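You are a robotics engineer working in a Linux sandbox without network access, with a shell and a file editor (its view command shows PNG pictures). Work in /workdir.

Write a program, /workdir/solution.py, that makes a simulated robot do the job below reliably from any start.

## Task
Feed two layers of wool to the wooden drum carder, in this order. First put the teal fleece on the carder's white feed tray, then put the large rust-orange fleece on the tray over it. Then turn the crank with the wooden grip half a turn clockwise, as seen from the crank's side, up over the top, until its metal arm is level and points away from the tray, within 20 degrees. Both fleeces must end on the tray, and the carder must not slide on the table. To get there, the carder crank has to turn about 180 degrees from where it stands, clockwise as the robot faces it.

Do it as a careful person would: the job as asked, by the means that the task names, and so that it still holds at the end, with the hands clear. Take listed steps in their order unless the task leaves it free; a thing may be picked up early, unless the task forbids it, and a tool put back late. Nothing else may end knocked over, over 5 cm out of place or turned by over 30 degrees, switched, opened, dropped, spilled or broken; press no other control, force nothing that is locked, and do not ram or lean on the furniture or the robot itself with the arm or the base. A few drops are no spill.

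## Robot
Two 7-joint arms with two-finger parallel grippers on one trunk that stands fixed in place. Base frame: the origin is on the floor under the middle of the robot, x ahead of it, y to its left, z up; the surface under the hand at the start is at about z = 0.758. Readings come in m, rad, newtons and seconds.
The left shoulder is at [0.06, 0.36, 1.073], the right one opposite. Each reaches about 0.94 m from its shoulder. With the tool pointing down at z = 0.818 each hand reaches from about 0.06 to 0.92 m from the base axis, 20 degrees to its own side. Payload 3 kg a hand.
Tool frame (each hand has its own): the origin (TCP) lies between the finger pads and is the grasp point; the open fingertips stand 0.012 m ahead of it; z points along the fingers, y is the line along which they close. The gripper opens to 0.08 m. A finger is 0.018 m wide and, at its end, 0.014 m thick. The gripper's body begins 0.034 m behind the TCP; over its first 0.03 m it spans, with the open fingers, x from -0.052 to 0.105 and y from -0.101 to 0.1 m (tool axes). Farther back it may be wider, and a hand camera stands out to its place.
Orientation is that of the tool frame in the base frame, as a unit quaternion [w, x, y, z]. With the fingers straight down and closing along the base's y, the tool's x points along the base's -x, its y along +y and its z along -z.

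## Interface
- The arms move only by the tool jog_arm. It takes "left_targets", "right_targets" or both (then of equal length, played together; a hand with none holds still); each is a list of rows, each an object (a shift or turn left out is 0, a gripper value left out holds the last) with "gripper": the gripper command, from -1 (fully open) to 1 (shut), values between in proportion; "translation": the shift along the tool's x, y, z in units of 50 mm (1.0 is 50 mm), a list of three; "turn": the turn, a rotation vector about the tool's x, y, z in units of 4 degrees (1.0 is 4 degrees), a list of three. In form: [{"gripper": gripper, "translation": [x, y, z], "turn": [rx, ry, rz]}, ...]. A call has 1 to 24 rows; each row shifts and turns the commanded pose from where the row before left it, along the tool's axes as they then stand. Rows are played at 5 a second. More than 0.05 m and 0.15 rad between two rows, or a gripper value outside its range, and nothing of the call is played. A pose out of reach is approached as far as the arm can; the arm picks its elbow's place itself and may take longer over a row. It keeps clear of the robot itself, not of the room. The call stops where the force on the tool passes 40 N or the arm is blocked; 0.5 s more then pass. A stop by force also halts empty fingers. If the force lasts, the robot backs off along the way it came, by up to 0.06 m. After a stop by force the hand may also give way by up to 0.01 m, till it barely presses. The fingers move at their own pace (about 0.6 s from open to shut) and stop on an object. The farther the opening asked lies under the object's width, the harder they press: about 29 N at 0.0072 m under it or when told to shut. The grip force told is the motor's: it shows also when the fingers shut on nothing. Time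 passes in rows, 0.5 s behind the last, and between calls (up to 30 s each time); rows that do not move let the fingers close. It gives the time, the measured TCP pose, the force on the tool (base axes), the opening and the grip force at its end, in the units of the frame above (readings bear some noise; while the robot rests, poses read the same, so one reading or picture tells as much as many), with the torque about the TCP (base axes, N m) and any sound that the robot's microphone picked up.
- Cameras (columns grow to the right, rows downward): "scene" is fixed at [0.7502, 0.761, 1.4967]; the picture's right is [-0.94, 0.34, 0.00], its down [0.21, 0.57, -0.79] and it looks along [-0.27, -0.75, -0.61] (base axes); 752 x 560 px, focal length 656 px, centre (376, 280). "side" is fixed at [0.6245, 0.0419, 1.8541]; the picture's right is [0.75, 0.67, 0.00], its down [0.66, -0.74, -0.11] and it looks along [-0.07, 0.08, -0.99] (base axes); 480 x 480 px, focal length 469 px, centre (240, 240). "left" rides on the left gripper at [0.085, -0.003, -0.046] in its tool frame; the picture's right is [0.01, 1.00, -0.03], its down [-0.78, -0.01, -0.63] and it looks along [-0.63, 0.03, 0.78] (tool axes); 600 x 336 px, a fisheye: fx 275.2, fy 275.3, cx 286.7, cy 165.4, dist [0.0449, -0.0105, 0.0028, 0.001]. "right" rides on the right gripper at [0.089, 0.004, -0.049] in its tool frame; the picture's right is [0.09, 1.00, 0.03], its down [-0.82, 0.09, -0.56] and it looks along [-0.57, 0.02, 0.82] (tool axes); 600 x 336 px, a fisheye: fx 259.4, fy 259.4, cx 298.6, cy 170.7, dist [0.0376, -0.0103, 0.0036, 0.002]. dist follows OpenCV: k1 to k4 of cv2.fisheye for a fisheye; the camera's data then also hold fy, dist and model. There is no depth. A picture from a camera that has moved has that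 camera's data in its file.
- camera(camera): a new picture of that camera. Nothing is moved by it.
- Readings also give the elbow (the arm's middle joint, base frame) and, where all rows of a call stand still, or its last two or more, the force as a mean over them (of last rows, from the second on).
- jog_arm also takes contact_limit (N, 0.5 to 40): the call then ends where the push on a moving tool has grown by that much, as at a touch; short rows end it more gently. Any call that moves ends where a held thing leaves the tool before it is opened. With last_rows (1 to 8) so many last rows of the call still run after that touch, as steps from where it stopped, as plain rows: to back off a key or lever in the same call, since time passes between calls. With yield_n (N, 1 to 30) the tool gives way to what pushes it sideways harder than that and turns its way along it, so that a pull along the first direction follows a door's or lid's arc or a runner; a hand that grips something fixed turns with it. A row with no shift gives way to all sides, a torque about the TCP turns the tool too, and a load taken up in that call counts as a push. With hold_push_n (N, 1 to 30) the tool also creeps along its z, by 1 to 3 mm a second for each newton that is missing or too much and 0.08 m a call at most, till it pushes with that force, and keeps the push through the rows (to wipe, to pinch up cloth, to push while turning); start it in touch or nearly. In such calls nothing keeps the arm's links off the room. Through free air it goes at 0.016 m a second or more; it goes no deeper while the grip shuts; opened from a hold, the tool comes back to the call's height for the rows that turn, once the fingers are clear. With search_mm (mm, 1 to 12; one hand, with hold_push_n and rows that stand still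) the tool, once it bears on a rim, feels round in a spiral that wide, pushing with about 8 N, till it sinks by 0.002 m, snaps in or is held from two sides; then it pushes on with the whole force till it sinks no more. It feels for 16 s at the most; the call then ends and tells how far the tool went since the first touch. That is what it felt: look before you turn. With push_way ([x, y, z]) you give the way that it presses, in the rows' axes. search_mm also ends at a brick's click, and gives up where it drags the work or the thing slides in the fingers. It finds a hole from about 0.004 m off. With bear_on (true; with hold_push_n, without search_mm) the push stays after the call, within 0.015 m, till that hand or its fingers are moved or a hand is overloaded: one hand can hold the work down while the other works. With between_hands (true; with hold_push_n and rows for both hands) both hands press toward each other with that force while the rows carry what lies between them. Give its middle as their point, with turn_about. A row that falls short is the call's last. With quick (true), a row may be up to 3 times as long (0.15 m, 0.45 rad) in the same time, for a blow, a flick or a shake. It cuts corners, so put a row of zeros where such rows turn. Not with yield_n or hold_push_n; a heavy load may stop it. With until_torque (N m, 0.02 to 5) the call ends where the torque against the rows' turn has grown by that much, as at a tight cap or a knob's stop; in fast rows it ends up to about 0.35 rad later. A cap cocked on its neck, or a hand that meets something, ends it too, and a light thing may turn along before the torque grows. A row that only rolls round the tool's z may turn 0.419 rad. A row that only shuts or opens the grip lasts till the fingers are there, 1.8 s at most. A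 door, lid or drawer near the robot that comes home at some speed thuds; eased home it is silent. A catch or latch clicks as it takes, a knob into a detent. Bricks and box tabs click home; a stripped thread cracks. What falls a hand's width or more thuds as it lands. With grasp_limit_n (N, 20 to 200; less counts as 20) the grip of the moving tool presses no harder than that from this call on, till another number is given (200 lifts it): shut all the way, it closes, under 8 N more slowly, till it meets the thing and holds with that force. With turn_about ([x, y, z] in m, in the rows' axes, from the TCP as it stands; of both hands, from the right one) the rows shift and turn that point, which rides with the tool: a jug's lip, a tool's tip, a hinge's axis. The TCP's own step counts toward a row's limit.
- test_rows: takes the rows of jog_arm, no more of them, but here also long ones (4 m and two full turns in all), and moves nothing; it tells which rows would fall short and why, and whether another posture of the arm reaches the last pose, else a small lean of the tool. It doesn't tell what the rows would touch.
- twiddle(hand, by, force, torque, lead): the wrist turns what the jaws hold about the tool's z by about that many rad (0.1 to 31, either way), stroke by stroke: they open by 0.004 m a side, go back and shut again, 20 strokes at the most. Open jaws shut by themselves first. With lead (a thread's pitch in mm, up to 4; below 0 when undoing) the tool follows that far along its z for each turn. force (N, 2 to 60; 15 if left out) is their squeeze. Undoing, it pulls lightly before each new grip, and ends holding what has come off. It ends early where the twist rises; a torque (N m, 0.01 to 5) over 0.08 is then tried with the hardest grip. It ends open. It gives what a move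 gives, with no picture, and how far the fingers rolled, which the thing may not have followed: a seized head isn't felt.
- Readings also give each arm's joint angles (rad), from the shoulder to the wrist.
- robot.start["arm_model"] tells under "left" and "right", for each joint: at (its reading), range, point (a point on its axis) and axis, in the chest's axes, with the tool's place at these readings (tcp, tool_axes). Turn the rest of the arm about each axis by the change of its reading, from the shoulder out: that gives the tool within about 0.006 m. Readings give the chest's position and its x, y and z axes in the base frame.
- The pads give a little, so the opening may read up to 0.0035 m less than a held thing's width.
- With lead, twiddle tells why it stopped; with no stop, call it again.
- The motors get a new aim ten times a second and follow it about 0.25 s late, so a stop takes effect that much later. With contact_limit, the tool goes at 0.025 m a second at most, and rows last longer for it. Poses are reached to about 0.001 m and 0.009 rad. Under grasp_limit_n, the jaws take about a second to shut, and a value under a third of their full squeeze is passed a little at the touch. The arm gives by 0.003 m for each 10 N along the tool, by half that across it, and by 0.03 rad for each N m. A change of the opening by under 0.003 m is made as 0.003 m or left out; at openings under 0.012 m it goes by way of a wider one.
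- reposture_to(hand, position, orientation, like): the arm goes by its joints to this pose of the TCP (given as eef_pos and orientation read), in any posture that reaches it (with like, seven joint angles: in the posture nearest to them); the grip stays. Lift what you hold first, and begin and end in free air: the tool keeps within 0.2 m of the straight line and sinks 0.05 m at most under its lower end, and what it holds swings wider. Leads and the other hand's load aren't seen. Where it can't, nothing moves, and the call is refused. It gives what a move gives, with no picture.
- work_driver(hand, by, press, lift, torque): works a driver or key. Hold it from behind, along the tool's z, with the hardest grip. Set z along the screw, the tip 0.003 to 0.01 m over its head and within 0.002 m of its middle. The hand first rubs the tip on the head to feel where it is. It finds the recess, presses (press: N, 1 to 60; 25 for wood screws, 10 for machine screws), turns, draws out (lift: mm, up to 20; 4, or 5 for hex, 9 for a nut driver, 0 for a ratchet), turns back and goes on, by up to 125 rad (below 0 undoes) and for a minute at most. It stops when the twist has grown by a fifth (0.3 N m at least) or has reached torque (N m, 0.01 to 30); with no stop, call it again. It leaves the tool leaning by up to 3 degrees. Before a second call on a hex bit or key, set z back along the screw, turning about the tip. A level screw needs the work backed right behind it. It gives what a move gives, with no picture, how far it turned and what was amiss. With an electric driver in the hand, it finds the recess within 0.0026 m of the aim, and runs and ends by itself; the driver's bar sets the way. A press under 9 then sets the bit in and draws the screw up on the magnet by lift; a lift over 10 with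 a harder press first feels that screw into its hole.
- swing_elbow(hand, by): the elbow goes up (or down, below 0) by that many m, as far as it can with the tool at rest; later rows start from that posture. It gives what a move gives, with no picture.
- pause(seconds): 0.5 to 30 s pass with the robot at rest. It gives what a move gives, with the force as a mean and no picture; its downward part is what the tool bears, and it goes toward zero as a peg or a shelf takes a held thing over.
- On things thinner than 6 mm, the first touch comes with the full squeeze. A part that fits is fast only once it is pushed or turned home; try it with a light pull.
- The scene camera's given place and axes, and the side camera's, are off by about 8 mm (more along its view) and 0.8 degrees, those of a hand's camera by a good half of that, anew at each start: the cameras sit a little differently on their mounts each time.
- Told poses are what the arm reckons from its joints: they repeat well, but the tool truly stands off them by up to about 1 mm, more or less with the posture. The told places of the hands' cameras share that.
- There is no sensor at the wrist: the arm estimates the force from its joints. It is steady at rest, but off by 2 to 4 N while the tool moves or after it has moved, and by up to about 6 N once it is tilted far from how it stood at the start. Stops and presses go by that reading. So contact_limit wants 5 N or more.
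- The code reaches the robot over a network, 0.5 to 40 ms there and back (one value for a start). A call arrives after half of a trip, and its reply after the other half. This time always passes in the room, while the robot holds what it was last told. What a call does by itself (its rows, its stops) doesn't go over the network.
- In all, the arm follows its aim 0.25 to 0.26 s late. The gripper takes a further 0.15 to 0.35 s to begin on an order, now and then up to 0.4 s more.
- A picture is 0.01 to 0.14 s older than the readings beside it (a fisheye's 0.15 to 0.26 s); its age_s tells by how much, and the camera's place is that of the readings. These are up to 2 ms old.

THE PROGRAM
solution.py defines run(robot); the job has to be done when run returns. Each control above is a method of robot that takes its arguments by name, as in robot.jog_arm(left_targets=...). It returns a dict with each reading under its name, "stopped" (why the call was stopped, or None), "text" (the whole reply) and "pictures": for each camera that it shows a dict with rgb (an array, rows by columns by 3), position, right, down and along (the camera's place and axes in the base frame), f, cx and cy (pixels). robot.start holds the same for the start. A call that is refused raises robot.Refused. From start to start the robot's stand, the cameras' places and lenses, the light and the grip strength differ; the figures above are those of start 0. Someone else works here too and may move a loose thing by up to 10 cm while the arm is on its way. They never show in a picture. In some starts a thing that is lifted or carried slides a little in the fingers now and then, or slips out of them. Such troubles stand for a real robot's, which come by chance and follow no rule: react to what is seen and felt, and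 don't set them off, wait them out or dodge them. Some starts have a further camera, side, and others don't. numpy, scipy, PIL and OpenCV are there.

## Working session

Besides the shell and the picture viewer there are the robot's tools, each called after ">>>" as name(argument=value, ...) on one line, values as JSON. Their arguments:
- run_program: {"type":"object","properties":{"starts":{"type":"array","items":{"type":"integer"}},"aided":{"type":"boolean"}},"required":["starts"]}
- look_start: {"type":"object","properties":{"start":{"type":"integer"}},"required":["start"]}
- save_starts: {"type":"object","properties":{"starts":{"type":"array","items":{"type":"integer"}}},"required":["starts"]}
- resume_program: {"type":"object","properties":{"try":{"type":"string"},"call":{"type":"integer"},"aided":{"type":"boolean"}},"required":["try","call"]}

Start 0 reads:
clock: 0.0
left_eef_pos: [0.5309, 0.2626, 1.141]
left_orientation: [0.0, 0.0, 1.0, -0.001]
left_wrist_force: [0.0, 0.0, 0.0]
left_wrist_torque: [0.0, 0.0, 0.0]
left_gripper_width: 0.0801
left_grasp_force: 0.0
left_joint angles: [0.11, -0.246, 0.086, 2.159, 0.023, 1.227, 0.185]
left_elbow: [0.0619, 0.3528, 1.3999]
right_eef_pos: [0.5932, -0.1245, 1.1766]
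right_orientation: [0.0, 0.001, 1.0, -0.001]
right_wrist_force: [0.0, 0.0, 0.0]
right_wrist_torque: [0.0, 0.0, 0.0]
right_gripper_width: 0.0801
right_grasp_force: 0.1
right_joint angles: [0.342, 0.063, 0.077, 1.719, -0.007, 1.36, 0.421]
right_elbow: [0.154, -0.3199, 1.3831]
chest position: [-0.0, 0.0, 1.0729]
chest axes: [[1.0, 0.0002, 0.0], [-0.0002, 1.0, 0.0], [0.0, 0.0, 1.0]]
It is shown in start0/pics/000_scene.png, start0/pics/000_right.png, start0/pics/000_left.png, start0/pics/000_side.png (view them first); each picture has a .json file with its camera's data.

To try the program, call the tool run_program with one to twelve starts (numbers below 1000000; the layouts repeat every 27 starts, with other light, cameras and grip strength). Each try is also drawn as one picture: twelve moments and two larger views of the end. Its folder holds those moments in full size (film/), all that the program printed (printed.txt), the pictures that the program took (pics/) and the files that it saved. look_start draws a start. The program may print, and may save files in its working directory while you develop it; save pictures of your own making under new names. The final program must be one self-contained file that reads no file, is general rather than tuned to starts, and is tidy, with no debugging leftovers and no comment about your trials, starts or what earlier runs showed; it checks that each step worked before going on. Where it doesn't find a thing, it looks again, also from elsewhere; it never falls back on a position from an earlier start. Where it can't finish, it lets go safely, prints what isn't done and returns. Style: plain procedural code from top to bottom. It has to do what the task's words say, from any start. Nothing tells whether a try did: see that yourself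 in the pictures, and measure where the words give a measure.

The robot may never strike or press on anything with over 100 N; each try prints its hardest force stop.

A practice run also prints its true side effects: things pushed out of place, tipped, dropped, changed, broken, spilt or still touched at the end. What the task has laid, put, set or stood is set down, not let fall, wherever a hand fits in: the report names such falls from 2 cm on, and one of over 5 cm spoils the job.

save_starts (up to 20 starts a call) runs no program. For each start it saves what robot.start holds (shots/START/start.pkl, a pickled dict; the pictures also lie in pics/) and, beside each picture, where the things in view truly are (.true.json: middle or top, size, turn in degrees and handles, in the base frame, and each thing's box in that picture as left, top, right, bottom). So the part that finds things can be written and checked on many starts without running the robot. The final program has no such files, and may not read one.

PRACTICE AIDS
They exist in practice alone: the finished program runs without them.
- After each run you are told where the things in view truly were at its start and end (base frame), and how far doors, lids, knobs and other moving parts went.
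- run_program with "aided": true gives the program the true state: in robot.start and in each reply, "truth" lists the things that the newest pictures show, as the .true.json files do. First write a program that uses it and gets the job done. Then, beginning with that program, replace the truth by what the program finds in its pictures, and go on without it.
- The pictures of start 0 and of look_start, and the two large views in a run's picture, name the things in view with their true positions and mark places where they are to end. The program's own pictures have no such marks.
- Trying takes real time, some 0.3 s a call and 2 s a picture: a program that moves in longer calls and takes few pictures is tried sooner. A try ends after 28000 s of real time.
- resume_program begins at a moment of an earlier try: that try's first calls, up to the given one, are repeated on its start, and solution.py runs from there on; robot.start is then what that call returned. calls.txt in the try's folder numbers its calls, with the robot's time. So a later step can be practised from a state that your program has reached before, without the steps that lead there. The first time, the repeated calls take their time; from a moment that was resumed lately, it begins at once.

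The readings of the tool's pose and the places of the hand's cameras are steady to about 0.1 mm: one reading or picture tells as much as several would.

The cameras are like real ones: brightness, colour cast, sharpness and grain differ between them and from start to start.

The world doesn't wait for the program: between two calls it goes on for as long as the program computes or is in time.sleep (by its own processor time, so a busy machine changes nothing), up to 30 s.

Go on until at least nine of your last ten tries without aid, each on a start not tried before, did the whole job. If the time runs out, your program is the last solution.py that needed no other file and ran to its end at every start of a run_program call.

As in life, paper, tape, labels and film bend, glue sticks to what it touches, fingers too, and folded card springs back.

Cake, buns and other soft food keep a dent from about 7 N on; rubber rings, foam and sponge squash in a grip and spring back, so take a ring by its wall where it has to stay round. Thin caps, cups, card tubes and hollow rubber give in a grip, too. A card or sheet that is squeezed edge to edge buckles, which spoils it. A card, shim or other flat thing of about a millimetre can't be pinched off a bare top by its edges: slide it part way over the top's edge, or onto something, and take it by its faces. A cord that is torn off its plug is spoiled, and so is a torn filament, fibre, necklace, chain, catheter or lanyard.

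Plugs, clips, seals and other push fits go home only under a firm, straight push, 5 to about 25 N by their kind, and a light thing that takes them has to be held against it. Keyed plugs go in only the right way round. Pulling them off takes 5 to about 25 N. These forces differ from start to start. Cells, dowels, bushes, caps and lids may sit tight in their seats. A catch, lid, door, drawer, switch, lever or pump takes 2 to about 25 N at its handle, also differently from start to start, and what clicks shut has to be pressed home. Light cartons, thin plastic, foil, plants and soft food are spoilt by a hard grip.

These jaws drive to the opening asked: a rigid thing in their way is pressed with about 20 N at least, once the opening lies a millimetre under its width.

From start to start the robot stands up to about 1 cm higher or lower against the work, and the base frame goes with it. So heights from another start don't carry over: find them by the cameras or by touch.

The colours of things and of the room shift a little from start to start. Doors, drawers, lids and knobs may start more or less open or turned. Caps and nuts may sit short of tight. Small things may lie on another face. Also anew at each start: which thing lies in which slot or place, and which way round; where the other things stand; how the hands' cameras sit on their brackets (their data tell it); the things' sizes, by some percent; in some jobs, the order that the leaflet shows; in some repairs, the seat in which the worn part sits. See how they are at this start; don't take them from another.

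```bash
cd /workdir; ls -laR . | head -50; for f in start0/pics/*.json; do echo $f; cat $f; echo; done; nproc; python3 -c "import cv2, numpy, scipy; print(cv2.__version__, numpy.__version__, scipy.__version__)"
```

```text
.:
total 16
drwxr-xr-x  4 agent agent 4096 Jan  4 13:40 .
drwxr-xr-x 22 root  root  4096 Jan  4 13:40 ..
drwxr-xr-x  2 agent agent 4096 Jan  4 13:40 pics
drwxr-xr-x  3 agent agent 4096 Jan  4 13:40 start0

./pics:
total 8
drwxr-xr-x 2 agent agent 4096 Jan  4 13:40 .
drwxr-xr-x 4 agent agent 4096 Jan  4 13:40 ..

./start0:
total 12
drwxr-xr-x 3 agent agent 4096 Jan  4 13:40 .
drwxr-xr-x 4 agent agent 4096 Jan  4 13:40 ..
drwxr-xr-x 2 agent agent 4096 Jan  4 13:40 pics

./start0/pics:
total 1676
drwxr-xr-x 2 agent agent   4096 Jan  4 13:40 .
drwxr-xr-x 3 agent agent   4096 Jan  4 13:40 ..
-rw-r--r-- 1 agent agent    274 Jan  1  1970 000_left.json
-rw-r--r-- 1 agent agent 291047 Jan  1  1970 000_left.png
-rw-r--r-- 1 agent agent    275 Jan  1  1970 000_right.json
-rw-r--r-- 1 agent agent 270851 Jan  1  1970 000_right.png
-rw-r--r-- 1 agent agent    197 Jan  1  1970 000_scene.json
-rw-r--r-- 1 agent agent 712997 Jan  1  1970 000_scene.png
-rw-r--r-- 1 agent agent    197 Jan  1  1970 000_side.json
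-rw-r--r-- 1 agent agent 404365 Jan  1  1970 000_side.png
start0/pics/000_left.json
{"position": [0.4462, 0.2599, 1.1877], "right": [-0.0075, 0.9997, 0.0237], "down": [0.7802, -0.0091, 0.6255], "along": [0.6255, 0.0232, -0.7799], "f": 275.2, "cx": 286.7, "cy": 165.4, "fy": 275.3, "dist": [0.0449, -0.0105, 0.0028, 0.001], "model": "fisheye", "age_s": 0.222}
start0/pics/000_right.json
{"position": [0.5036, -0.1209, 1.2266], "right": [-0.0853, 0.9958, -0.0352], "down": [0.8202, 0.0903, 0.5648], "along": [0.5656, 0.0193, -0.8245], "f": 259.4, "cx": 298.6, "cy": 170.7, "fy": 259.4, "dist": [0.0376, -0.0103, 0.0036, 0.002], "model": "fisheye", "age_s": 0.258}
start0/pics/000_scene.json
{"position": [0.7502, 0.761, 1.4967], "right": [-0.9413, 0.3376, 0.0], "down": [0.2054, 0.5726, -0.7937], "along": [-0.2679, -0.7471, -0.6084], "f": 656.4, "cx": 376.0, "cy": 280.0, "age_s": 0.115}
start0/pics/000_side.json
{"position": [0.6245, 0.0419, 1.8541], "right": [0.7456, 0.6664, 0.0], "down": [0.6627, -0.7415, -0.1051], "along": [-0.0701, 0.0784, -0.9945], "f": 469.4, "cx": 240.0, "cy": 240.0, "age_s": 0.129}
2
4.12.0 2.3.5 1.16.1
```

View /workdir/start0/pics/000_scene.png

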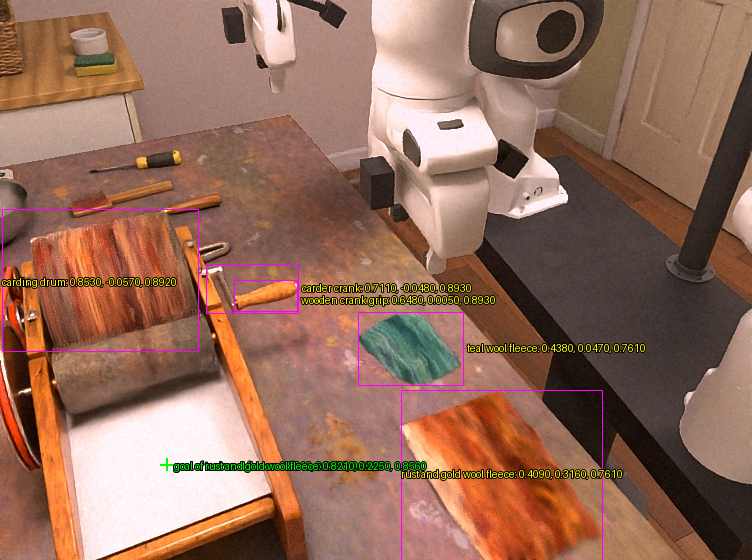

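View /workdir/start0/pics/000_right.png

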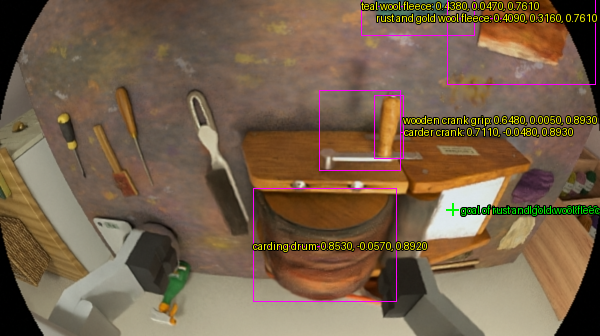

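View /workdir/start0/pics/000_left.png

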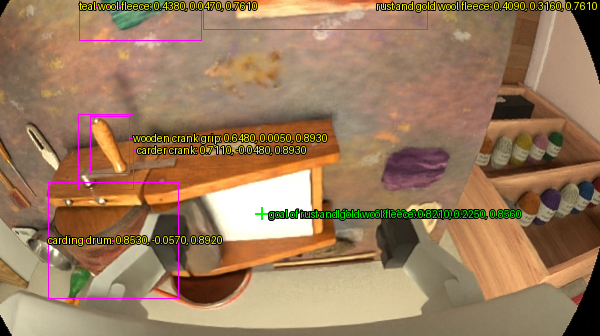

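View /workdir/start0/pics/000_side.png

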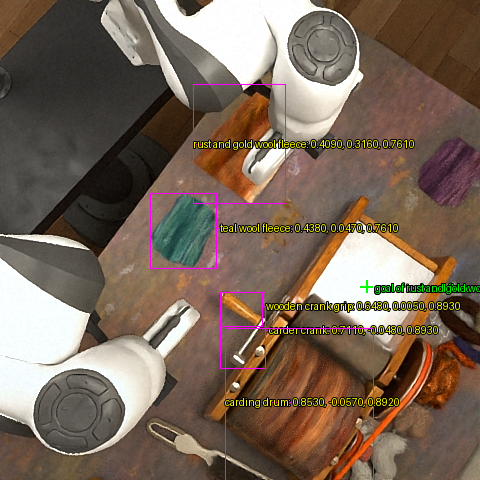

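>>> save_starts(starts=[0,1,2,3,4,5,6,7,8,9,10,11,12,13,14,15,16,17,18,19])

```text
shots/0: start.pkl, pics/000_scene.true.json, pics/000_right.true.json, pics/000_left.true.json, pics/000_side.true.json
shots/1: start.pkl, pics/000_scene.true.json, pics/000_right.true.json, pics/000_left.true.json, pics/000_side.true.json
shots/2: start.pkl, pics/000_scene.true.json, pics/000_right.true.json, pics/000_left.true.json, pics/000_side.true.json
shots/3: start.pkl, pics/000_scene.true.json, pics/000_right.true.json, pics/000_left.true.json, pics/000_side.true.json
shots/4: start.pkl, pics/000_scene.true.json, pics/000_right.true.json, pics/000_left.true.json, pics/000_side.true.json
shots/5: start.pkl, pics/000_scene.true.json, pics/000_right.true.json, pics/000_left.true.json, pics/000_side.true.json
shots/6: start.pkl, pics/000_scene.true.json, pics/000_right.true.json, pics/000_left.true.json, pics/000_side.true.json
shots/7: start.pkl, pics/000_scene.true.json, pics/000_right.true.json, pics/000_left.true.json, pics/000_side.true.json
shots/8: start.pkl, pics/000_scene.true.json, pics/000_right.true.json, pics/000_left.true.json, pics/000_side.true.json
shots/9: start.pkl, pics/000_scene.true.json, pics/000_right.true.json, pics/000_left.true.json, pics/000_side.true.json
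shots/10: start.pkl, pics/000_scene.true.json, pics/000_right.true.json, pics/000_left.true.json, pics/000_side.true.json
shots/11: start.pkl, pics/000_scene.true.json, pics/000_right.true.json, pics/000_left.true.json, pics/000_side.true.json
shots/12: start.pkl, pics/000_scene.true.json, pics/000_right.true.json, pics/000_left.true.json, pics/000_side.true.json
shots/13: start.pkl, pics/000_scene.true.json, pics/000_right.true.json, pics/000_left.true.json, pics/000_side.true.json
shots/14: start.pkl, pics/000_scene.true.json, pics/000_right.true.json, pics/000_left.true.json, pics/000_side.true.json
shots/15: start.pkl, pics/000_scene.true.json, pics/000_right.true.json, pics/000_left.true.json, pics/000_side.true.json
shots/16: start.pkl, pics/000_scene.true.json, pics/000_right.true.json, pics/000_left.true.json, pics/000_side.true.json
shots/17: start.pkl, pics/000_scene.true.json, pics/000_right.true.json, pics/000_left.true.json, pics/000_side.true.json
shots/18: start.pkl, pics/000_scene.true.json, pics/000_right.true.json, pics/000_left.true.json, pics/000_side.true.json
shots/19: start.pkl, pics/000_scene.true.json, pics/000_right.true.json, pics/000_left.true.json, pics/000_side.true.json
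```

```bash
cd /workdir; ls shots/0 shots/0/pics; cat shots/0/pics/000_scene.true.json; echo; python3 -c "
import pickle
d=pickle.load(open('shots/0/start.pkl','rb'))
for k,v in d.items():
    if k=='pictures':
        for c,p in v.items(): print(c,{a:(b if a!='rgb' else b.shape) for a,b in p.items()})
    else: print(repr(k),v)
"
```

```text
shots/0:
pics
start.pkl

shots/0/pics:
000_left.json
000_left.png
000_left.true.json
000_right.json
000_right.png
000_right.true.json
000_scene.json
000_scene.png
000_scene.true.json
000_side.json
000_side.png
000_side.true.json
{"time_s": 0.0, "things": [{"name": "teal wool fleece", "centre": [0.438, 0.047, 0.761], "corners": [[0.514, -0.02, 0.761], [0.486, 0.137, 0.761], [0.363, 0.115, 0.761], [0.391, -0.043, 0.761]], "top_z": 0.761, "own_corners": [[0.363, 0.115, 0.761], [0.391, -0.043, 0.761], [0.514, -0.02, 0.761], [0.486, 0.137, 0.761]], "lies_open": 1.0, "box": [358, 312, 463, 385]}, {"name": "carder feed tray", "top": [0.821, 0.225, 0.856], "size": [0.17, 0.19], "yaw": -84.0}, {"name": "rust and gold wool fleece", "centre": [0.409, 0.316, 0.761], "corners": [[0.516, 0.198, 0.761], [0.488, 0.454, 0.761], [0.303, 0.434, 0.761], [0.331, 0.177, 0.761]], "top_z": 0.761, "own_corners": [[0.303, 0.434, 0.761], [0.331, 0.177, 0.761], [0.516, 0.198, 0.761], [0.488, 0.454, 0.761]], "lies_open": 1.0, "box": [401, 390, 602, 560]}, {"name": "carder crank", "centre": [0.711, -0.048, 0.893], "handles": [[0.649, 0.005, 0.893]], "moves": "turns", "axis": [0.99, 0.11, 0.0], "pivot": [0.713, -0.074, 0.893], "now": -130.0, "shut_open": [0.0, 360.0], "box": [206, 264, 298, 313]}, {"name": "wooden crank grip", "centre": [0.648, 0.005, 0.893], "moves": "turns", "axis": [0.99, 0.11, 0.0], "pivot": [0.654, 0.005, 0.893], "now": -0.0, "shut_open":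 [0.0, 360.0], "box": [234, 280, 297, 311]}, {"name": "carding drum", "centre": [0.853, -0.057, 0.892], "moves": "turns", "axis": [0.99, 0.11, 0.0], "pivot": [0.852, -0.058, 0.893], "now": -130.0, "shut_open": [0.0, 360.0], "box": [2, 209, 198, 351]}]}
'stopped' None
'text' clock: 0.0
left_eef_pos: [0.5309, 0.2626, 1.141]
left_orientation: [0.0, 0.0, 1.0, -0.001]
left_wrist_force: [0.0, 0.0, 0.0]
left_wrist_torque: [0.0, 0.0, 0.0]
left_gripper_width: 0.0801
left_grasp_force: 0.0
left_joint angles: [0.11, -0.246, 0.086, 2.159, 0.023, 1.227, 0.185]
left_elbow: [0.0619, 0.3528, 1.3999]
right_eef_pos: [0.5932, -0.1245, 1.1766]
right_orientation: [0.0, 0.001, 1.0, -0.001]
right_wrist_force: [0.0, 0.0, 0.0]
right_wrist_torque: [0.0, 0.0, 0.0]
right_gripper_width: 0.0801
right_grasp_force: 0.1
right_joint angles: [0.342, 0.063, 0.077, 1.719, -0.007, 1.36, 0.421]
right_elbow: [0.154, -0.3199, 1.3831]
chest position: [-0.0, 0.0, 1.0729]
chest axes: [[1.0, 0.0002, 0.0], [-0.0002, 1.0, 0.0], [0.0, 0.0, 1.0]]
'clock' 0.0
'left_eef_pos' [0.5309, 0.2626, 1.141]
'left_orientation' [0.0, 0.0, 1.0, -0.001]
'left_wrist_force' [0.0, 0.0, 0.0]
'left_wrist_torque' [0.0, 0.0, 0.0]
'left_gripper_width' 0.0801
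'left_grasp_force' 0.0
'left_joint angles' [0.11, -0.246, 0.086, 2.159, 0.023, 1.227, 0.185]
'left_elbow' [0.0619, 0.3528, 1.3999]
'right_eef_pos' [0.5932, -0.1245, 1.1766]
'right_orientation' [0.0, 0.001, 1.0, -0.001]
'right_wrist_force' [0.0, 0.0, 0.0]
'right_wrist_torque' [0.0, 0.0, 0.0]
'right_gripper_width' 0.0801
'right_grasp_force' 0.1
'right_joint angles' [0.342, 0.063, 0.077, 1.719, -0.007, 1.36, 0.421]
'right_elbow' [0.154, -0.3199, 1.3831]
'chest position' [-0.0, 0.0, 1.0729]
'chest axes' [[1.0, 0.0002, 0.0], [-0.0002, 1.0, 0.0], [0.0, 0.0, 1.0]]
scene {'position': array([0.7502, 0.761 , 1.4967]), 'right': array([-0.9413,  0.3376,  0.    ]), 'down': array([ 0.2054,  0.5726, -0.7937]), 'along': array([-0.2679, -0.7471, -0.6084]), 'f': 656.4, 'cx': 376.0, 'cy': 280.0, 'age_s': 0.115, 'rgb': (560, 752, 3)}
right {'position': array([ 0.5036, -0.1209,  1.2266]), 'right': array([-0.0853,  0.9958, -0.0352]), 'down': array([0.8202, 0.0903, 0.5648]), 'along': array([ 0.5656,  0.0193, -0.8245]), 'f': 259.4, 'cx': 298.6, 'cy': 170.7, 'fy': 259.4, 'dist': array([ 0.0376, -0.0103,  0.0036,  0.002 ]), 'model': 'fisheye', 'age_s': 0.258, 'rgb': (336, 600, 3)}
left {'position': array([0.4462, 0.2599, 1.1877]), 'right': array([-0.0075,  0.9997,  0.0237]), 'down': array([ 0.7802, -0.0091,  0.6255]), 'along': array([ 0.6255,  0.0232, -0.7799]), 'f': 275.2, 'cx': 286.7, 'cy': 165.4, 'fy': 275.3, 'dist': array([ 0.0449, -0.0105,  0.0028,  0.001 ]), 'model': 'fisheye', 'age_s': 0.222, 'rgb': (336, 600, 3)}
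side {'position': array([0.6245, 0.0419, 1.8541]), 'right': array([0.7456, 0.6664, 0.    ]), 'down': array([ 0.6627, -0.7415, -0.1051]), 'along': array([-0.0701,  0.0784, -0.9945]), 'f': 469.4, 'cx': 240.0, 'cy': 240.0, 'age_s': 0.129, 'rgb': (480, 480, 3)}
'arm_model' {'left': {'at': [0.11013, -0.24574, 0.08552, 2.15897, 0.02304, 1.22679, 0.18431], 'range': [[-2.86234, 2.86234], [-1.72788, 1.72788], [-2.86234, 2.86234], [0.10472, 3.03687], [-2.86234, 2.86234], [-0.57596, 3.12414], [-3.64774, 2.07694]], 'point': [[0.06, 0.36, 0.0], [0.06, 0.36, 0.0], [-0.0164, 0.3684, 0.3065], [0.0621, 0.3527, 0.3265], [0.4444, 0.279, 0.275], [0.4444, 0.279, 0.275], [0.531, 0.2627, 0.1681]], 'axis': [[0.0, 0.0, -1.0], [0.1099, 0.9939, 0.0], [0.2418, -0.0267, -0.97], [0.1918, 0.9812, 0.0208], [-0.9255, 0.1738, 0.3364], [0.1842, 0.9829, -0.0009], [-0.0007, 0.001, 1.0]], 'slides': [False, False, False, False, False, False, False], 'tcp': [0.531, 0.2626, 0.0681], 'tool_axes': [[-1.0, 0.001, -0.0007], [0.001, 1.0, -0.001], [0.0007, -0.001, -1.0]]}, 'right': {'at': [0.34226, 0.06283, 0.07645, 1.71863, -0.00628, 1.36031, 0.42097], 'range': [[-2.86234, 2.86234], [-1.72788, 1.72788], [-2.86234, 2.86234], [0.10472, 3.03687], [-2.86234, 2.86234], [-0.57596, 3.12414], [-3.64774, 2.07694]], 'point': [[0.06, -0.36, 0.0], [0.06, -0.36, 0.0], [0.0787, -0.3533, 0.3154], [0.1539, -0.3199, 0.3102], [0.5128, -0.1603, 0.3106], [0.5128, -0.1603, 0.3106], [0.5932, -0.1245, 0.2036]], 'axis': [[0.0, 0.0, 1.0], [-0.3356, 0.942, 0.0], [0.0592, 0.0211, 0.998], [-0.4063, 0.9137, 0.0048], [0.8931, 0.3983, -0.209], [-0.4075, 0.9132, -0.0014], [0.0006, -0.0013, -1.0]], 'slides': [False, False, False, False, False, False, False], 'tcp': [0.5933, -0.1247, 0.1036], 'tool_axes': [[-1.0, 0.0013, -0.0006], [0.0013, 1.0, -0.0013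], [0.0006, -0.0013, -1.0]]}}
```

>>> save_starts(starts=[20,21,22,23,24,25,26,27,28,29,30,31,32,33,34,35,36,37,38,39])

```text
shots/20: start.pkl, pics/000_scene.true.json, pics/000_right.true.json, pics/000_left.true.json, pics/000_side.true.json
shots/21: start.pkl, pics/000_scene.true.json, pics/000_right.true.json, pics/000_left.true.json, pics/000_side.true.json
shots/22: start.pkl, pics/000_scene.true.json, pics/000_right.true.json, pics/000_left.true.json, pics/000_side.true.json
shots/23: start.pkl, pics/000_scene.true.json, pics/000_right.true.json, pics/000_left.true.json, pics/000_side.true.json
shots/24: start.pkl, pics/000_scene.true.json, pics/000_right.true.json, pics/000_left.true.json, pics/000_side.true.json
shots/25: start.pkl, pics/000_scene.true.json, pics/000_right.true.json, pics/000_left.true.json, pics/000_side.true.json
shots/26: start.pkl, pics/000_scene.true.json, pics/000_right.true.json, pics/000_left.true.json, pics/000_side.true.json
shots/27: start.pkl, pics/000_scene.true.json, pics/000_right.true.json, pics/000_left.true.json, pics/000_side.true.json
shots/28: start.pkl, pics/000_scene.true.json, pics/000_right.true.json, pics/000_left.true.json, pics/000_side.true.json
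shots/29: start.pkl, pics/000_scene.true.json, pics/000_right.true.json, pics/000_left.true.json, pics/000_side.true.json
shots/30: start.pkl, pics/000_scene.true.json, pics/000_right.true.json, pics/000_left.true.json, pics/000_side.true.json
shots/31: start.pkl, pics/000_scene.true.json, pics/000_right.true.json, pics/000_left.true.json, pics/000_side.true.json
shots/32: start.pkl, pics/000_scene.true.json, pics/000_right.true.json, pics/000_left.true.json, pics/000_side.true.json
shots/33: start.pkl, pics/000_scene.true.json, pics/000_right.true.json, pics/000_left.true.json, pics/000_side.true.json
shots/34: start.pkl, pics/000_scene.true.json, pics/000_right.true.json, pics/000_left.true.json, pics/000_side.true.json
shots/35: start.pkl, pics/000_scene.true.json, pics/000_right.true.json, pics/000_left.true.json, pics/000_side.true.json
shots/36: start.pkl, pics/000_scene.true.json, pics/000_right.true.json, pics/000_left.true.json, pics/000_side.true.json
shots/37: start.pkl, pics/000_scene.true.json, pics/000_right.true.json, pics/000_left.true.json, pics/000_side.true.json
shots/38: start.pkl, pics/000_scene.true.json, pics/000_right.true.json, pics/000_left.true.json, pics/000_side.true.json
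shots/39: start.pkl, pics/000_scene.true.json, pics/000_right.true.json, pics/000_left.true.json, pics/000_side.true.json
```

```bash
cd /workdir; cat > common.py <<'E'
import pickle, json, glob, numpy as np
def load(s):
    d=pickle.load(open(f'/workdir/shots/{s}/start.pkl','rb'))
    T={}
    for f in sorted(glob.glob(f'/workdir/shots/{s}/pics/*.true.json')):
        for t in json.load(open(f))['things']:
            T.setdefault(t['name'],t)
    return d,T
E
python3 -c "
from common import *
names=set()
for s in range(40):
    d,T=load(s)
    names|=set(T)
    def sz(t):
        c=np.array(t['own_corners']); e=c[1]-c[0]; return round(np.linalg.norm(c[1]-c[0]),3),round(np.linalg.norm(c[2]-c[1]),3), round(np.degrees(np.arctan2(e[1],e[0])))
    a=T.get('teal wool fleece');b=T.get('rust and gold wool fleece');t=T.get('carder feed tray');c=T.get('carder crank')
    print(s,list(d['pictures'])[3:],'teal',a and (a['centre'],*map(float,sz(a))),'rust',b and (b['centre'],*map(float,sz(b))))
    print('     tray',t and (t['top'],t['size'],t['yaw']),'crank',c and (c['pivot'],c['handles'],c['axis'],c['now']))
    print('     L',d['left_eef_pos'],'R',d['right_eef_pos'],'scene',d['pictures']['scene']['position'],d['pictures']['scene']['rgb'].shape, d['chest position'])
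print(names)
"
```

```text
0 ['side'] teal ([0.438, 0.047, 0.761], 0.16, 0.125, -80.0) rust ([0.409, 0.316, 0.761], 0.259, 0.186, -84.0)
     tray ([0.821, 0.225, 0.856], [0.17, 0.19], -84.0) crank ([0.713, -0.074, 0.893], [[0.649, 0.005, 0.893]], [0.99, 0.11, 0.0], -130.0)
     L [0.5309, 0.2626, 1.141] R [0.5932, -0.1245, 1.1766] scene [0.7502 0.761  1.4967] (560, 752, 3) [-0.0, 0.0, 1.0729]
1 ['side'] teal ([0.401, -0.085, 0.755], 0.16, 0.125, -80.0) rust ([0.371, 0.183, 0.755], 0.259, 0.186, -84.0)
     tray ([0.783, 0.094, 0.851], [0.17, 0.19], -84.0) crank ([0.676, -0.205, 0.887], [[0.612, -0.127, 0.887]], [0.99, 0.11, 0.0], -130.0)
     L [0.4753, 0.0964, 1.1986] R [0.4764, -0.2536, 1.1431] scene [0.8172 0.5361 1.6124] (560, 752, 3) [-0.0001, 0.0, 1.073]
2 ['side'] teal ([0.441, -0.062, 0.758], 0.16, 0.125, -91.0) rust ([0.464, 0.207, 0.758], 0.258, 0.186, -95.0)
     tray ([0.851, 0.038, 0.854], [0.17, 0.19], -95.0) crank ([0.688, -0.234, 0.89], [[0.64, -0.144, 0.89]], [1.0, -0.08, 0.0], -130.0)
     L [0.6278, 0.1426, 1.1139] R [0.4647, -0.3209, 1.1109] scene [ 0.7277 -0.7043  1.5739] (560, 752, 3) [0.0001, 0.0001, 1.073]
3 ['side'] teal ([0.375, -0.085, 0.756], 0.16, 0.125, -80.0) rust ([0.346, 0.183, 0.756], 0.259, 0.185, -84.0)
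     tray ([0.758, 0.092, 0.851], [0.17, 0.19], -84.0) crank ([0.649, -0.207, 0.888], [[0.586, -0.128, 0.888]], [0.99, 0.11, 0.0], -130.0)
     L [0.5603, 0.1104, 1.2131] R [0.5227, -0.3019, 1.1661] scene [0.7591 0.7092 1.4265] (560, 752, 3) [-0.0001, 0.0, 1.0731]
4 ['side'] teal ([0.395, -0.124, 0.77], 0.16, 0.124, -85.0) rust ([0.391, 0.146, 0.77], 0.258, 0.186, -89.0)
     tray ([0.793, 0.017, 0.866], [0.17, 0.19], -89.0) crank ([0.657, -0.27, 0.902], [[0.601, -0.186, 0.902]], [1.0, 0.02, 0.0], -130.0)
     L [0.5722, 0.0879, 1.2269] R [0.5171, -0.3022, 1.1988] scene [0.7132 0.6305 1.5174] (560, 752, 3) [0.0, 0.0, 1.0729]
5 ['side'] teal ([0.37, -0.095, 0.763], 0.161, 0.125, -84.0) rust ([0.363, 0.175, 0.763], 0.258, 0.186, -89.0)
     tray ([0.766, 0.051, 0.859], [0.17, 0.19], -88.0) crank ([0.634, -0.238, 0.896], [[0.577, -0.155, 0.896]], [1.0, 0.03, 0.0], -130.0)
     L [0.5473, 0.0918, 1.1251] R [0.5474, -0.3837, 1.2127] scene [-0.0048 -0.7075  1.4414] (560, 752, 3) [0.0002, -0.0, 1.0731]
6 ['side'] teal ([0.342, -0.152, 0.768], 0.16, 0.125, -91.0) rust ([0.364, 0.117, 0.768], 0.258, 0.186, -94.0)
     tray ([0.752, -0.05, 0.864], [0.17, 0.19], -95.0) crank ([0.59, -0.323, 0.901], [[0.541, -0.233, 0.901]], [1.0, -0.08, 0.0], -130.0)
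     L [0.3344, 0.033, 1.18] R [0.4368, -0.4288, 1.1455] scene [0.8839 0.8397 1.6594] (560, 752, 3) [0.0001, 0.0, 1.0732]
7 ['side'] teal ([0.358, -0.209, 0.768], 0.16, 0.125, -91.0) rust ([0.383, 0.06, 0.768], 0.258, 0.187, -96.0)
     tray ([0.769, -0.112, 0.864], [0.17, 0.19], -95.0) crank ([0.603, -0.383, 0.9], [[0.556, -0.293, 0.9]], [1.0, -0.09, 0.0], -130.0)
     L [0.5463, 0.0302, 1.1534] R [0.4657, -0.4128, 1.156] scene [ 0.8052 -0.6983  1.6417] (560, 752, 3) [-0.0, -0.0001, 1.0729]
8 ['side'] teal ([0.384, -0.048, 0.771], 0.16, 0.125, -80.0) rust ([0.354, 0.22, 0.771], 0.259, 0.186, -84.0)
     tray ([0.767, 0.13, 0.867], [0.17, 0.19], -84.0) crank ([0.659, -0.168, 0.903], [[0.595, -0.09, 0.903]], [0.99, 0.11, 0.0], -130.0)
     L [0.6384, 0.1694, 1.1659] R [0.6256, -0.2407, 1.1484] scene [0.3482 0.7682 1.4147] (560, 752, 3) [0.0001, 0.0, 1.0729]
9 ['side'] teal ([0.37, -0.192, 0.77], 0.16, 0.125, -91.0) rust ([0.394, 0.077, 0.77], 0.258, 0.186, -95.0)
     tray ([0.781, -0.092, 0.866], [0.17, 0.19], -95.0) crank ([0.616, -0.364, 0.902], [[0.569, -0.274, 0.902]], [1.0, -0.09, 0.0], -130.0)
     L [0.5779, 0.0357, 1.2073] R [0.4979, -0.4058, 1.2027] scene [0.8    0.5558 1.4595] (560, 752, 3) [-0.0, 0.0001, 1.0732]
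10 ['side'] teal ([0.46, -0.095, 0.758], 0.16, 0.125, -85.0) rust ([0.457, 0.175, 0.758], 0.258, 0.186, -89.0)
     tray ([0.858, 0.044, 0.853], [0.17, 0.19], -89.0) crank ([0.722, -0.242, 0.89], [[0.666, -0.158, 0.89]], [1.0, 0.01, 0.0], -130.0)
     L [0.627, 0.1063, 1.2134] R [0.5576, -0.3714, 1.1162] scene [0.9173 0.5003 1.601 ] (560, 752, 3) [0.0002, 0.0001, 1.0729]
11 ['side'] teal ([0.401, -0.104, 0.765], 0.159, 0.126, -80.0) rust ([0.373, 0.165, 0.765], 0.258, 0.186, -84.0)
     tray ([0.785, 0.072, 0.861], [0.17, 0.19], -84.0) crank ([0.675, -0.226, 0.897], [[0.612, -0.147, 0.897]], [0.99, 0.1, 0.0], -130.0)
     L [0.5527, 0.0901, 1.139] R [0.4352, -0.2913, 1.142] scene [0.5516 1.0557 1.5684] (560, 752, 3) [-0.0, 0.0002, 1.073]
12 ['side'] teal ([0.346, -0.109, 0.759], 0.159, 0.125, -86.0) rust ([0.347, 0.161, 0.759], 0.258, 0.186, -90.0)
     tray ([0.746, 0.023, 0.855], [0.17, 0.19], -90.0) crank ([0.605, -0.261, 0.891], [[0.55, -0.176, 0.891]], [1.0, -0.01, 0.0], -130.0)
     L [0.5108, 0.0963, 1.1546] R [0.4143, -0.3122, 1.1213] scene [0.2869 0.659  1.46  ] (560, 752, 3) [0.0, 0.0003, 1.073]
13 ['side'] teal ([0.358, -0.053, 0.755], 0.16, 0.125, -82.0) rust ([0.342, 0.216, 0.755], 0.258, 0.186, -87.0)
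     tray ([0.75, 0.105, 0.851], [0.17, 0.19], -87.0) crank ([0.627, -0.187, 0.887], [[0.567, -0.106, 0.887]], [1.0, 0.06, 0.0], -130.0)
     L [0.5803, 0.2025, 1.1309] R [0.5581, -0.2381, 1.1408] scene [ 1.064  -0.8596  1.6716] (560, 752, 3) [-0.0002, -0.0001, 1.073]
14 ['side'] teal ([0.384, -0.053, 0.753], 0.159, 0.125, -87.0) rust ([0.387, 0.217, 0.753], 0.258, 0.186, -91.0)
     tray ([0.785, 0.078, 0.849], [0.17, 0.19], -91.0) crank ([0.642, -0.205, 0.885], [[0.588, -0.12, 0.885]], [1.0, -0.01, 0.0], -130.0)
     L [0.5153, 0.1589, 1.1675] R [0.5382, -0.2439, 1.1565] scene [0.9441 0.4761 1.5532] (560, 752, 3) [0.0001, 0.0001, 1.073]
15 ['side'] teal ([0.381, 0.012, 0.771], 0.16, 0.125, -91.0) rust ([0.406, 0.281, 0.771], 0.258, 0.186, -95.0)
     tray ([0.792, 0.108, 0.867], [0.17, 0.19], -95.0) crank ([0.625, -0.162, 0.904], [[0.579, -0.072, 0.904]], [1.0, -0.1, 0.0], -130.0)
     L [0.4952, 0.2374, 1.1632] R [0.5759, -0.249, 1.1422] scene [0.8534 0.5331 1.5886] (560, 752, 3) [-0.0001, -0.0001, 1.073]
16 ['side'] teal ([0.403, -0.126, 0.772], 0.16, 0.125, -84.0) rust ([0.394, 0.144, 0.772], 0.258, 0.186, -88.0)
     tray ([0.798, 0.022, 0.868], [0.17, 0.19], -88.0) crank ([0.667, -0.268, 0.905], [[0.61, -0.184, 0.905]], [1.0, 0.03, 0.0], -130.0)
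     L [0.5122, 0.1424, 1.2213] R [0.559, -0.3346, 1.1488] scene [0.8567 0.6349 1.4386] (560, 752, 3) [-0.0001, 0.0001, 1.073]
17 ['side'] teal ([0.397, -0.013, 0.762], 0.159, 0.125, -80.0) rust ([0.37, 0.256, 0.762], 0.258, 0.186, -84.0)
     tray ([0.782, 0.162, 0.858], [0.17, 0.19], -84.0) crank ([0.671, -0.136, 0.895], [[0.608, -0.057, 0.895]], [0.99, 0.1, 0.0], -130.0)
     L [0.5741, 0.1748, 1.152] R [0.4768, -0.2562, 1.2133] scene [ 0.9933 -0.9694  1.5887] (560, 752, 3) [-0.0001, -0.0001, 1.0731]
18 ['side'] teal ([0.344, -0.154, 0.768], 0.16, 0.125, -89.0) rust ([0.357, 0.116, 0.768], 0.257, 0.186, -93.0)
     tray ([0.75, -0.037, 0.864], [0.17, 0.19], -93.0) crank ([0.597, -0.315, 0.9], [[0.546, -0.228, 0.9]], [1.0, -0.05, 0.0], -130.0)
     L [0.5726, 0.0019, 1.2244] R [0.5027, -0.4509, 1.2107] scene [0.293  0.6411 1.4465] (560, 752, 3) [-0.0, -0.0, 1.073]
19 ['side'] teal ([0.391, -0.056, 0.757], 0.16, 0.125, -79.0) rust ([0.359, 0.213, 0.757], 0.258, 0.186, -83.0)
     tray ([0.772, 0.125, 0.853], [0.17, 0.19], -83.0) crank ([0.666, -0.174, 0.89], [[0.602, -0.096, 0.89]], [0.99, 0.12, 0.0], -130.0)
     L [0.4953, 0.1587, 1.199] R [0.5343, -0.2742, 1.1224] scene [0.6507 0.5967 1.6296] (560, 752, 3) [0.0, 0.0001, 1.0729]
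20 ['side'] teal ([0.348, -0.095, 0.76], 0.16, 0.126, -85.0) rust ([0.341, 0.175, 0.76], 0.258, 0.186, -88.0)
     tray ([0.745, 0.05, 0.856], [0.17, 0.19], -89.0) crank ([0.612, -0.239, 0.892], [[0.555, -0.155, 0.892]], [1.0, 0.02, 0.0], -130.0)
     L [0.4738, 0.1053, 1.2016] R [0.483, -0.3896, 1.1319] scene [ 0.044  -0.7253  1.4815] (560, 752, 3) [0.0, -0.0001, 1.0729]
21 ['side'] teal ([0.368, -0.08, 0.758], 0.161, 0.124, -82.0) rust ([0.349, 0.189, 0.758], 0.259, 0.186, -86.0)
     tray ([0.757, 0.082, 0.854], [0.17, 0.19], -86.0) crank ([0.637, -0.212, 0.891], [[0.577, -0.131, 0.891]], [1.0, 0.07, 0.0], -130.0)
     L [0.5661, 0.106, 1.1786] R [0.4884, -0.3042, 1.204] scene [0.8403 0.5918 1.5148] (560, 752, 3) [0.0, -0.0001, 1.0729]
22 ['side'] teal ([0.367, -0.095, 0.768], 0.16, 0.126, -85.0) rust ([0.36, 0.175, 0.768], 0.258, 0.186, -88.0)
     tray ([0.763, 0.051, 0.864], [0.17, 0.19], -88.0) crank ([0.631, -0.238, 0.9], [[0.574, -0.155, 0.9]], [1.0, 0.03, 0.0], -130.0)
     L [0.6595, 0.1204, 1.1354] R [0.508, -0.2896, 1.2052] scene [ 0.7861 -0.4868  1.7183] (560, 752, 3) [-0.0002, -0.0001, 1.0729]
23 ['side'] teal ([0.351, -0.097, 0.765], 0.161, 0.125, -85.0) rust ([0.348, 0.173, 0.765], 0.258, 0.186, -89.0)
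     tray ([0.75, 0.042, 0.861], [0.17, 0.19], -89.0) crank ([0.612, -0.244, 0.898], [[0.557, -0.16, 0.898]], [1.0, 0.01, 0.0], -130.0)
     L [0.5616, 0.0708, 1.2154] R [0.4772, -0.3724, 1.1522] scene [0.8193 0.5183 1.5859] (560, 752, 3) [0.0, -0.0001, 1.073]
24 ['side'] teal ([0.367, -0.052, 0.767], 0.161, 0.124, -82.0) rust ([0.35, 0.217, 0.767], 0.257, 0.186, -86.0)
     tray ([0.758, 0.108, 0.863], [0.17, 0.19], -86.0) crank ([0.636, -0.186, 0.899], [[0.576, -0.104, 0.899]], [1.0, 0.06, 0.0], -130.0)
     L [0.5224, 0.2117, 1.2044] R [0.6251, -0.2764, 1.1304] scene [0.8151 0.5719 1.5786] (560, 752, 3) [-0.0001, -0.0003, 1.0731]
25 ['side'] teal ([0.352, -0.092, 0.757], 0.16, 0.125, -84.0) rust ([0.343, 0.178, 0.757], 0.258, 0.186, -88.0)
     tray ([0.747, 0.058, 0.853], [0.17, 0.19], -88.0) crank ([0.618, -0.232, 0.89], [[0.56, -0.149, 0.89]], [1.0, 0.04, 0.0], -130.0)
     L [0.5228, 0.1636, 1.1254] R [0.5901, -0.3397, 1.1775] scene [ 0.299  -0.7804  1.4895] (560, 752, 3) [-0.0, 0.0002, 1.073]
26 ['side'] teal ([0.367, -0.059, 0.767], 0.16, 0.125, -83.0) rust ([0.352, 0.21, 0.767], 0.258, 0.186, -87.0)
     tray ([0.759, 0.097, 0.863], [0.17, 0.19], -87.0) crank ([0.635, -0.195, 0.9], [[0.575, -0.113, 0.9]], [1.0, 0.05, 0.0], -130.0)
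     L [0.6305, 0.2292, 1.1573] R [0.4654, -0.2493, 1.1224] scene [0.3374 1.0121 1.6563] (560, 752, 3) [-0.0002, -0.0, 1.0728]
27 ['side'] teal ([0.439, 0.047, 0.761], 0.16, 0.125, -80.0) rust ([0.409, 0.316, 0.761], 0.259, 0.186, -84.0)
     tray ([0.822, 0.225, 0.856], [0.17, 0.19], -84.0) crank ([0.713, -0.074, 0.893], [[0.649, 0.005, 0.893]], [0.99, 0.11, 0.0], -130.0)
     L [0.5863, 0.3767, 1.1447] R [0.5092, -0.1268, 1.1508] scene [0.1385 0.7274 1.4067] (560, 752, 3) [0.0001, -0.0, 1.0731]
28 ['side'] teal ([0.401, -0.085, 0.755], 0.16, 0.125, -80.0) rust ([0.371, 0.183, 0.755], 0.259, 0.186, -84.0)
     tray ([0.783, 0.094, 0.851], [0.17, 0.19], -84.0) crank ([0.676, -0.205, 0.887], [[0.612, -0.127, 0.887]], [0.99, 0.11, 0.0], -130.0)
     L [0.4975, 0.1612, 1.1826] R [0.5579, -0.3311, 1.1636] scene [ 0.1523 -0.7311  1.4363] (560, 752, 3) [-0.0001, 0.0001, 1.073]
29 ['side'] teal ([0.441, -0.062, 0.758], 0.16, 0.125, -91.0) rust ([0.464, 0.207, 0.758], 0.258, 0.186, -95.0)
     tray ([0.851, 0.038, 0.854], [0.17, 0.19], -95.0) crank ([0.688, -0.234, 0.89], [[0.64, -0.144, 0.89]], [1.0, -0.08, 0.0], -130.0)
     L [0.6297, 0.2043, 1.2129] R [0.5931, -0.3163, 1.1968] scene [0.8108 0.6008 1.5366] (560, 752, 3) [0.0, 0.0002, 1.073]
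30 ['side'] teal ([0.375, -0.085, 0.756], 0.161, 0.125, -80.0) rust ([0.346, 0.184, 0.756], 0.258, 0.186, -84.0)
     tray ([0.758, 0.092, 0.851], [0.17, 0.19], -84.0) crank ([0.649, -0.206, 0.888], [[0.586, -0.128, 0.888]], [0.99, 0.11, 0.0], -130.0)
     L [0.5911, 0.1721, 1.1301] R [0.4492, -0.2935, 1.126] scene [ 1.002  -0.1484  1.7009] (560, 752, 3) [0.0001, -0.0, 1.0732]
31 ['side'] teal ([0.395, -0.124, 0.77], 0.16, 0.124, -85.0) rust ([0.391, 0.146, 0.77], 0.258, 0.186, -89.0)
     tray ([0.793, 0.017, 0.866], [0.17, 0.19], -89.0) crank ([0.657, -0.27, 0.902], [[0.601, -0.186, 0.902]], [1.0, 0.02, 0.0], -130.0)
     L [0.6172, 0.1479, 1.1312] R [0.4819, -0.4022, 1.1994] scene [ 0.97   -0.596   1.6109] (560, 752, 3) [-0.0001, -0.0, 1.0731]
32 ['side'] teal ([0.37, -0.095, 0.763], 0.161, 0.125, -84.0) rust ([0.363, 0.175, 0.763], 0.257, 0.186, -89.0)
     tray ([0.766, 0.051, 0.859], [0.17, 0.19], -88.0) crank ([0.634, -0.238, 0.896], [[0.577, -0.154, 0.896]], [1.0, 0.03, 0.0], -130.0)
     L [0.5199, 0.1153, 1.2063] R [0.4706, -0.3308, 1.1798] scene [0.8842 0.6278 1.4198] (560, 752, 3) [-0.0002, 0.0, 1.0731]
33 ['side'] teal ([0.342, -0.152, 0.768], 0.16, 0.125, -91.0) rust ([0.364, 0.117, 0.768], 0.258, 0.186, -94.0)
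     tray ([0.752, -0.049, 0.864], [0.17, 0.19], -95.0) crank ([0.59, -0.322, 0.901], [[0.542, -0.233, 0.901]], [1.0, -0.08, 0.0], -130.0)
     L [0.3343, 0.0346, 1.14] R [0.4177, -0.365, 1.1158] scene [0.9021 0.4334 1.5427] (560, 752, 3) [0.0001, 0.0, 1.073]
34 ['side'] teal ([0.358, -0.209, 0.768], 0.16, 0.125, -91.0) rust ([0.383, 0.06, 0.768], 0.258, 0.187, -96.0)
     tray ([0.769, -0.112, 0.864], [0.17, 0.19], -95.0) crank ([0.603, -0.383, 0.9], [[0.556, -0.293, 0.9]], [1.0, -0.09, 0.0], -130.0)
     L [0.5308, -0.0247, 1.1538] R [0.3596, -0.3698, 1.2127] scene [ 0.797  -0.6234  1.7124] (560, 752, 3) [-0.0001, -0.0, 1.073]
35 ['side'] teal ([0.384, -0.048, 0.771], 0.16, 0.125, -80.0) rust ([0.354, 0.22, 0.771], 0.259, 0.186, -84.0)
     tray ([0.767, 0.13, 0.867], [0.17, 0.19], -84.0) crank ([0.659, -0.168, 0.903], [[0.595, -0.09, 0.903]], [0.99, 0.11, 0.0], -130.0)
     L [0.5165, 0.1896, 1.1312] R [0.4877, -0.1951, 1.2246] scene [ 0.7788 -0.5204  1.6776] (560, 752, 3) [-0.0, 0.0, 1.0731]
36 ['side'] teal ([0.37, -0.192, 0.77], 0.16, 0.125, -91.0) rust ([0.394, 0.077, 0.77], 0.258, 0.186, -95.0)
     tray ([0.781, -0.092, 0.866], [0.17, 0.19], -95.0) crank ([0.616, -0.364, 0.902], [[0.569, -0.274, 0.902]], [1.0, -0.09, 0.0], -130.0)
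     L [0.3343, 0.0319, 1.1743] R [0.4136, -0.3586, 1.1811] scene [0.8498 0.466  1.5348] (560, 752, 3) [0.0, -0.0001, 1.0731]
37 ['side'] teal ([0.46, -0.095, 0.758], 0.16, 0.125, -85.0) rust ([0.457, 0.175, 0.758], 0.258, 0.186, -89.0)
     tray ([0.858, 0.044, 0.853], [0.17, 0.19], -89.0) crank ([0.722, -0.242, 0.89], [[0.666, -0.158, 0.89]], [1.0, 0.01, 0.0], -130.0)
     L [0.5736, 0.1622, 1.2043] R [0.4986, -0.3757, 1.1502] scene [1.0171 0.4942 1.5371] (560, 752, 3) [-0.0001, 0.0001, 1.073]
38 ['side'] teal ([0.401, -0.103, 0.765], 0.16, 0.126, -80.0) rust ([0.373, 0.165, 0.765], 0.258, 0.186, -84.0)
     tray ([0.785, 0.072, 0.861], [0.17, 0.19], -84.0) crank ([0.675, -0.226, 0.897], [[0.612, -0.147, 0.897]], [0.99, 0.1, 0.0], -130.0)
     L [0.6233, 0.1811, 1.1945] R [0.5642, -0.3354, 1.2037] scene [0.4583 0.7218 1.4516] (560, 752, 3) [-0.0002, 0.0, 1.0731]
39 ['side'] teal ([0.346, -0.109, 0.759], 0.159, 0.125, -86.0) rust ([0.347, 0.161, 0.759], 0.258, 0.186, -90.0)
     tray ([0.746, 0.024, 0.855], [0.17, 0.19], -90.0) crank ([0.605, -0.261, 0.891], [[0.55, -0.175, 0.891]], [1.0, 0.0, 0.0], -130.0)
     L [0.6266, 0.1666, 1.1481] R [0.5365, -0.3249, 1.1281] scene [ 1.0116 -0.088   1.687 ] (560, 752, 3) [0.0001, 0.0001, 1.0731]
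{'rust and gold wool fleece', 'idler pulley', 'white packing brush', 'small carding roller', 'drum carder', 'carding drum', 'carder crank', 'carder feed tray', 'teal wool fleece', 'wooden crank grip'}
```

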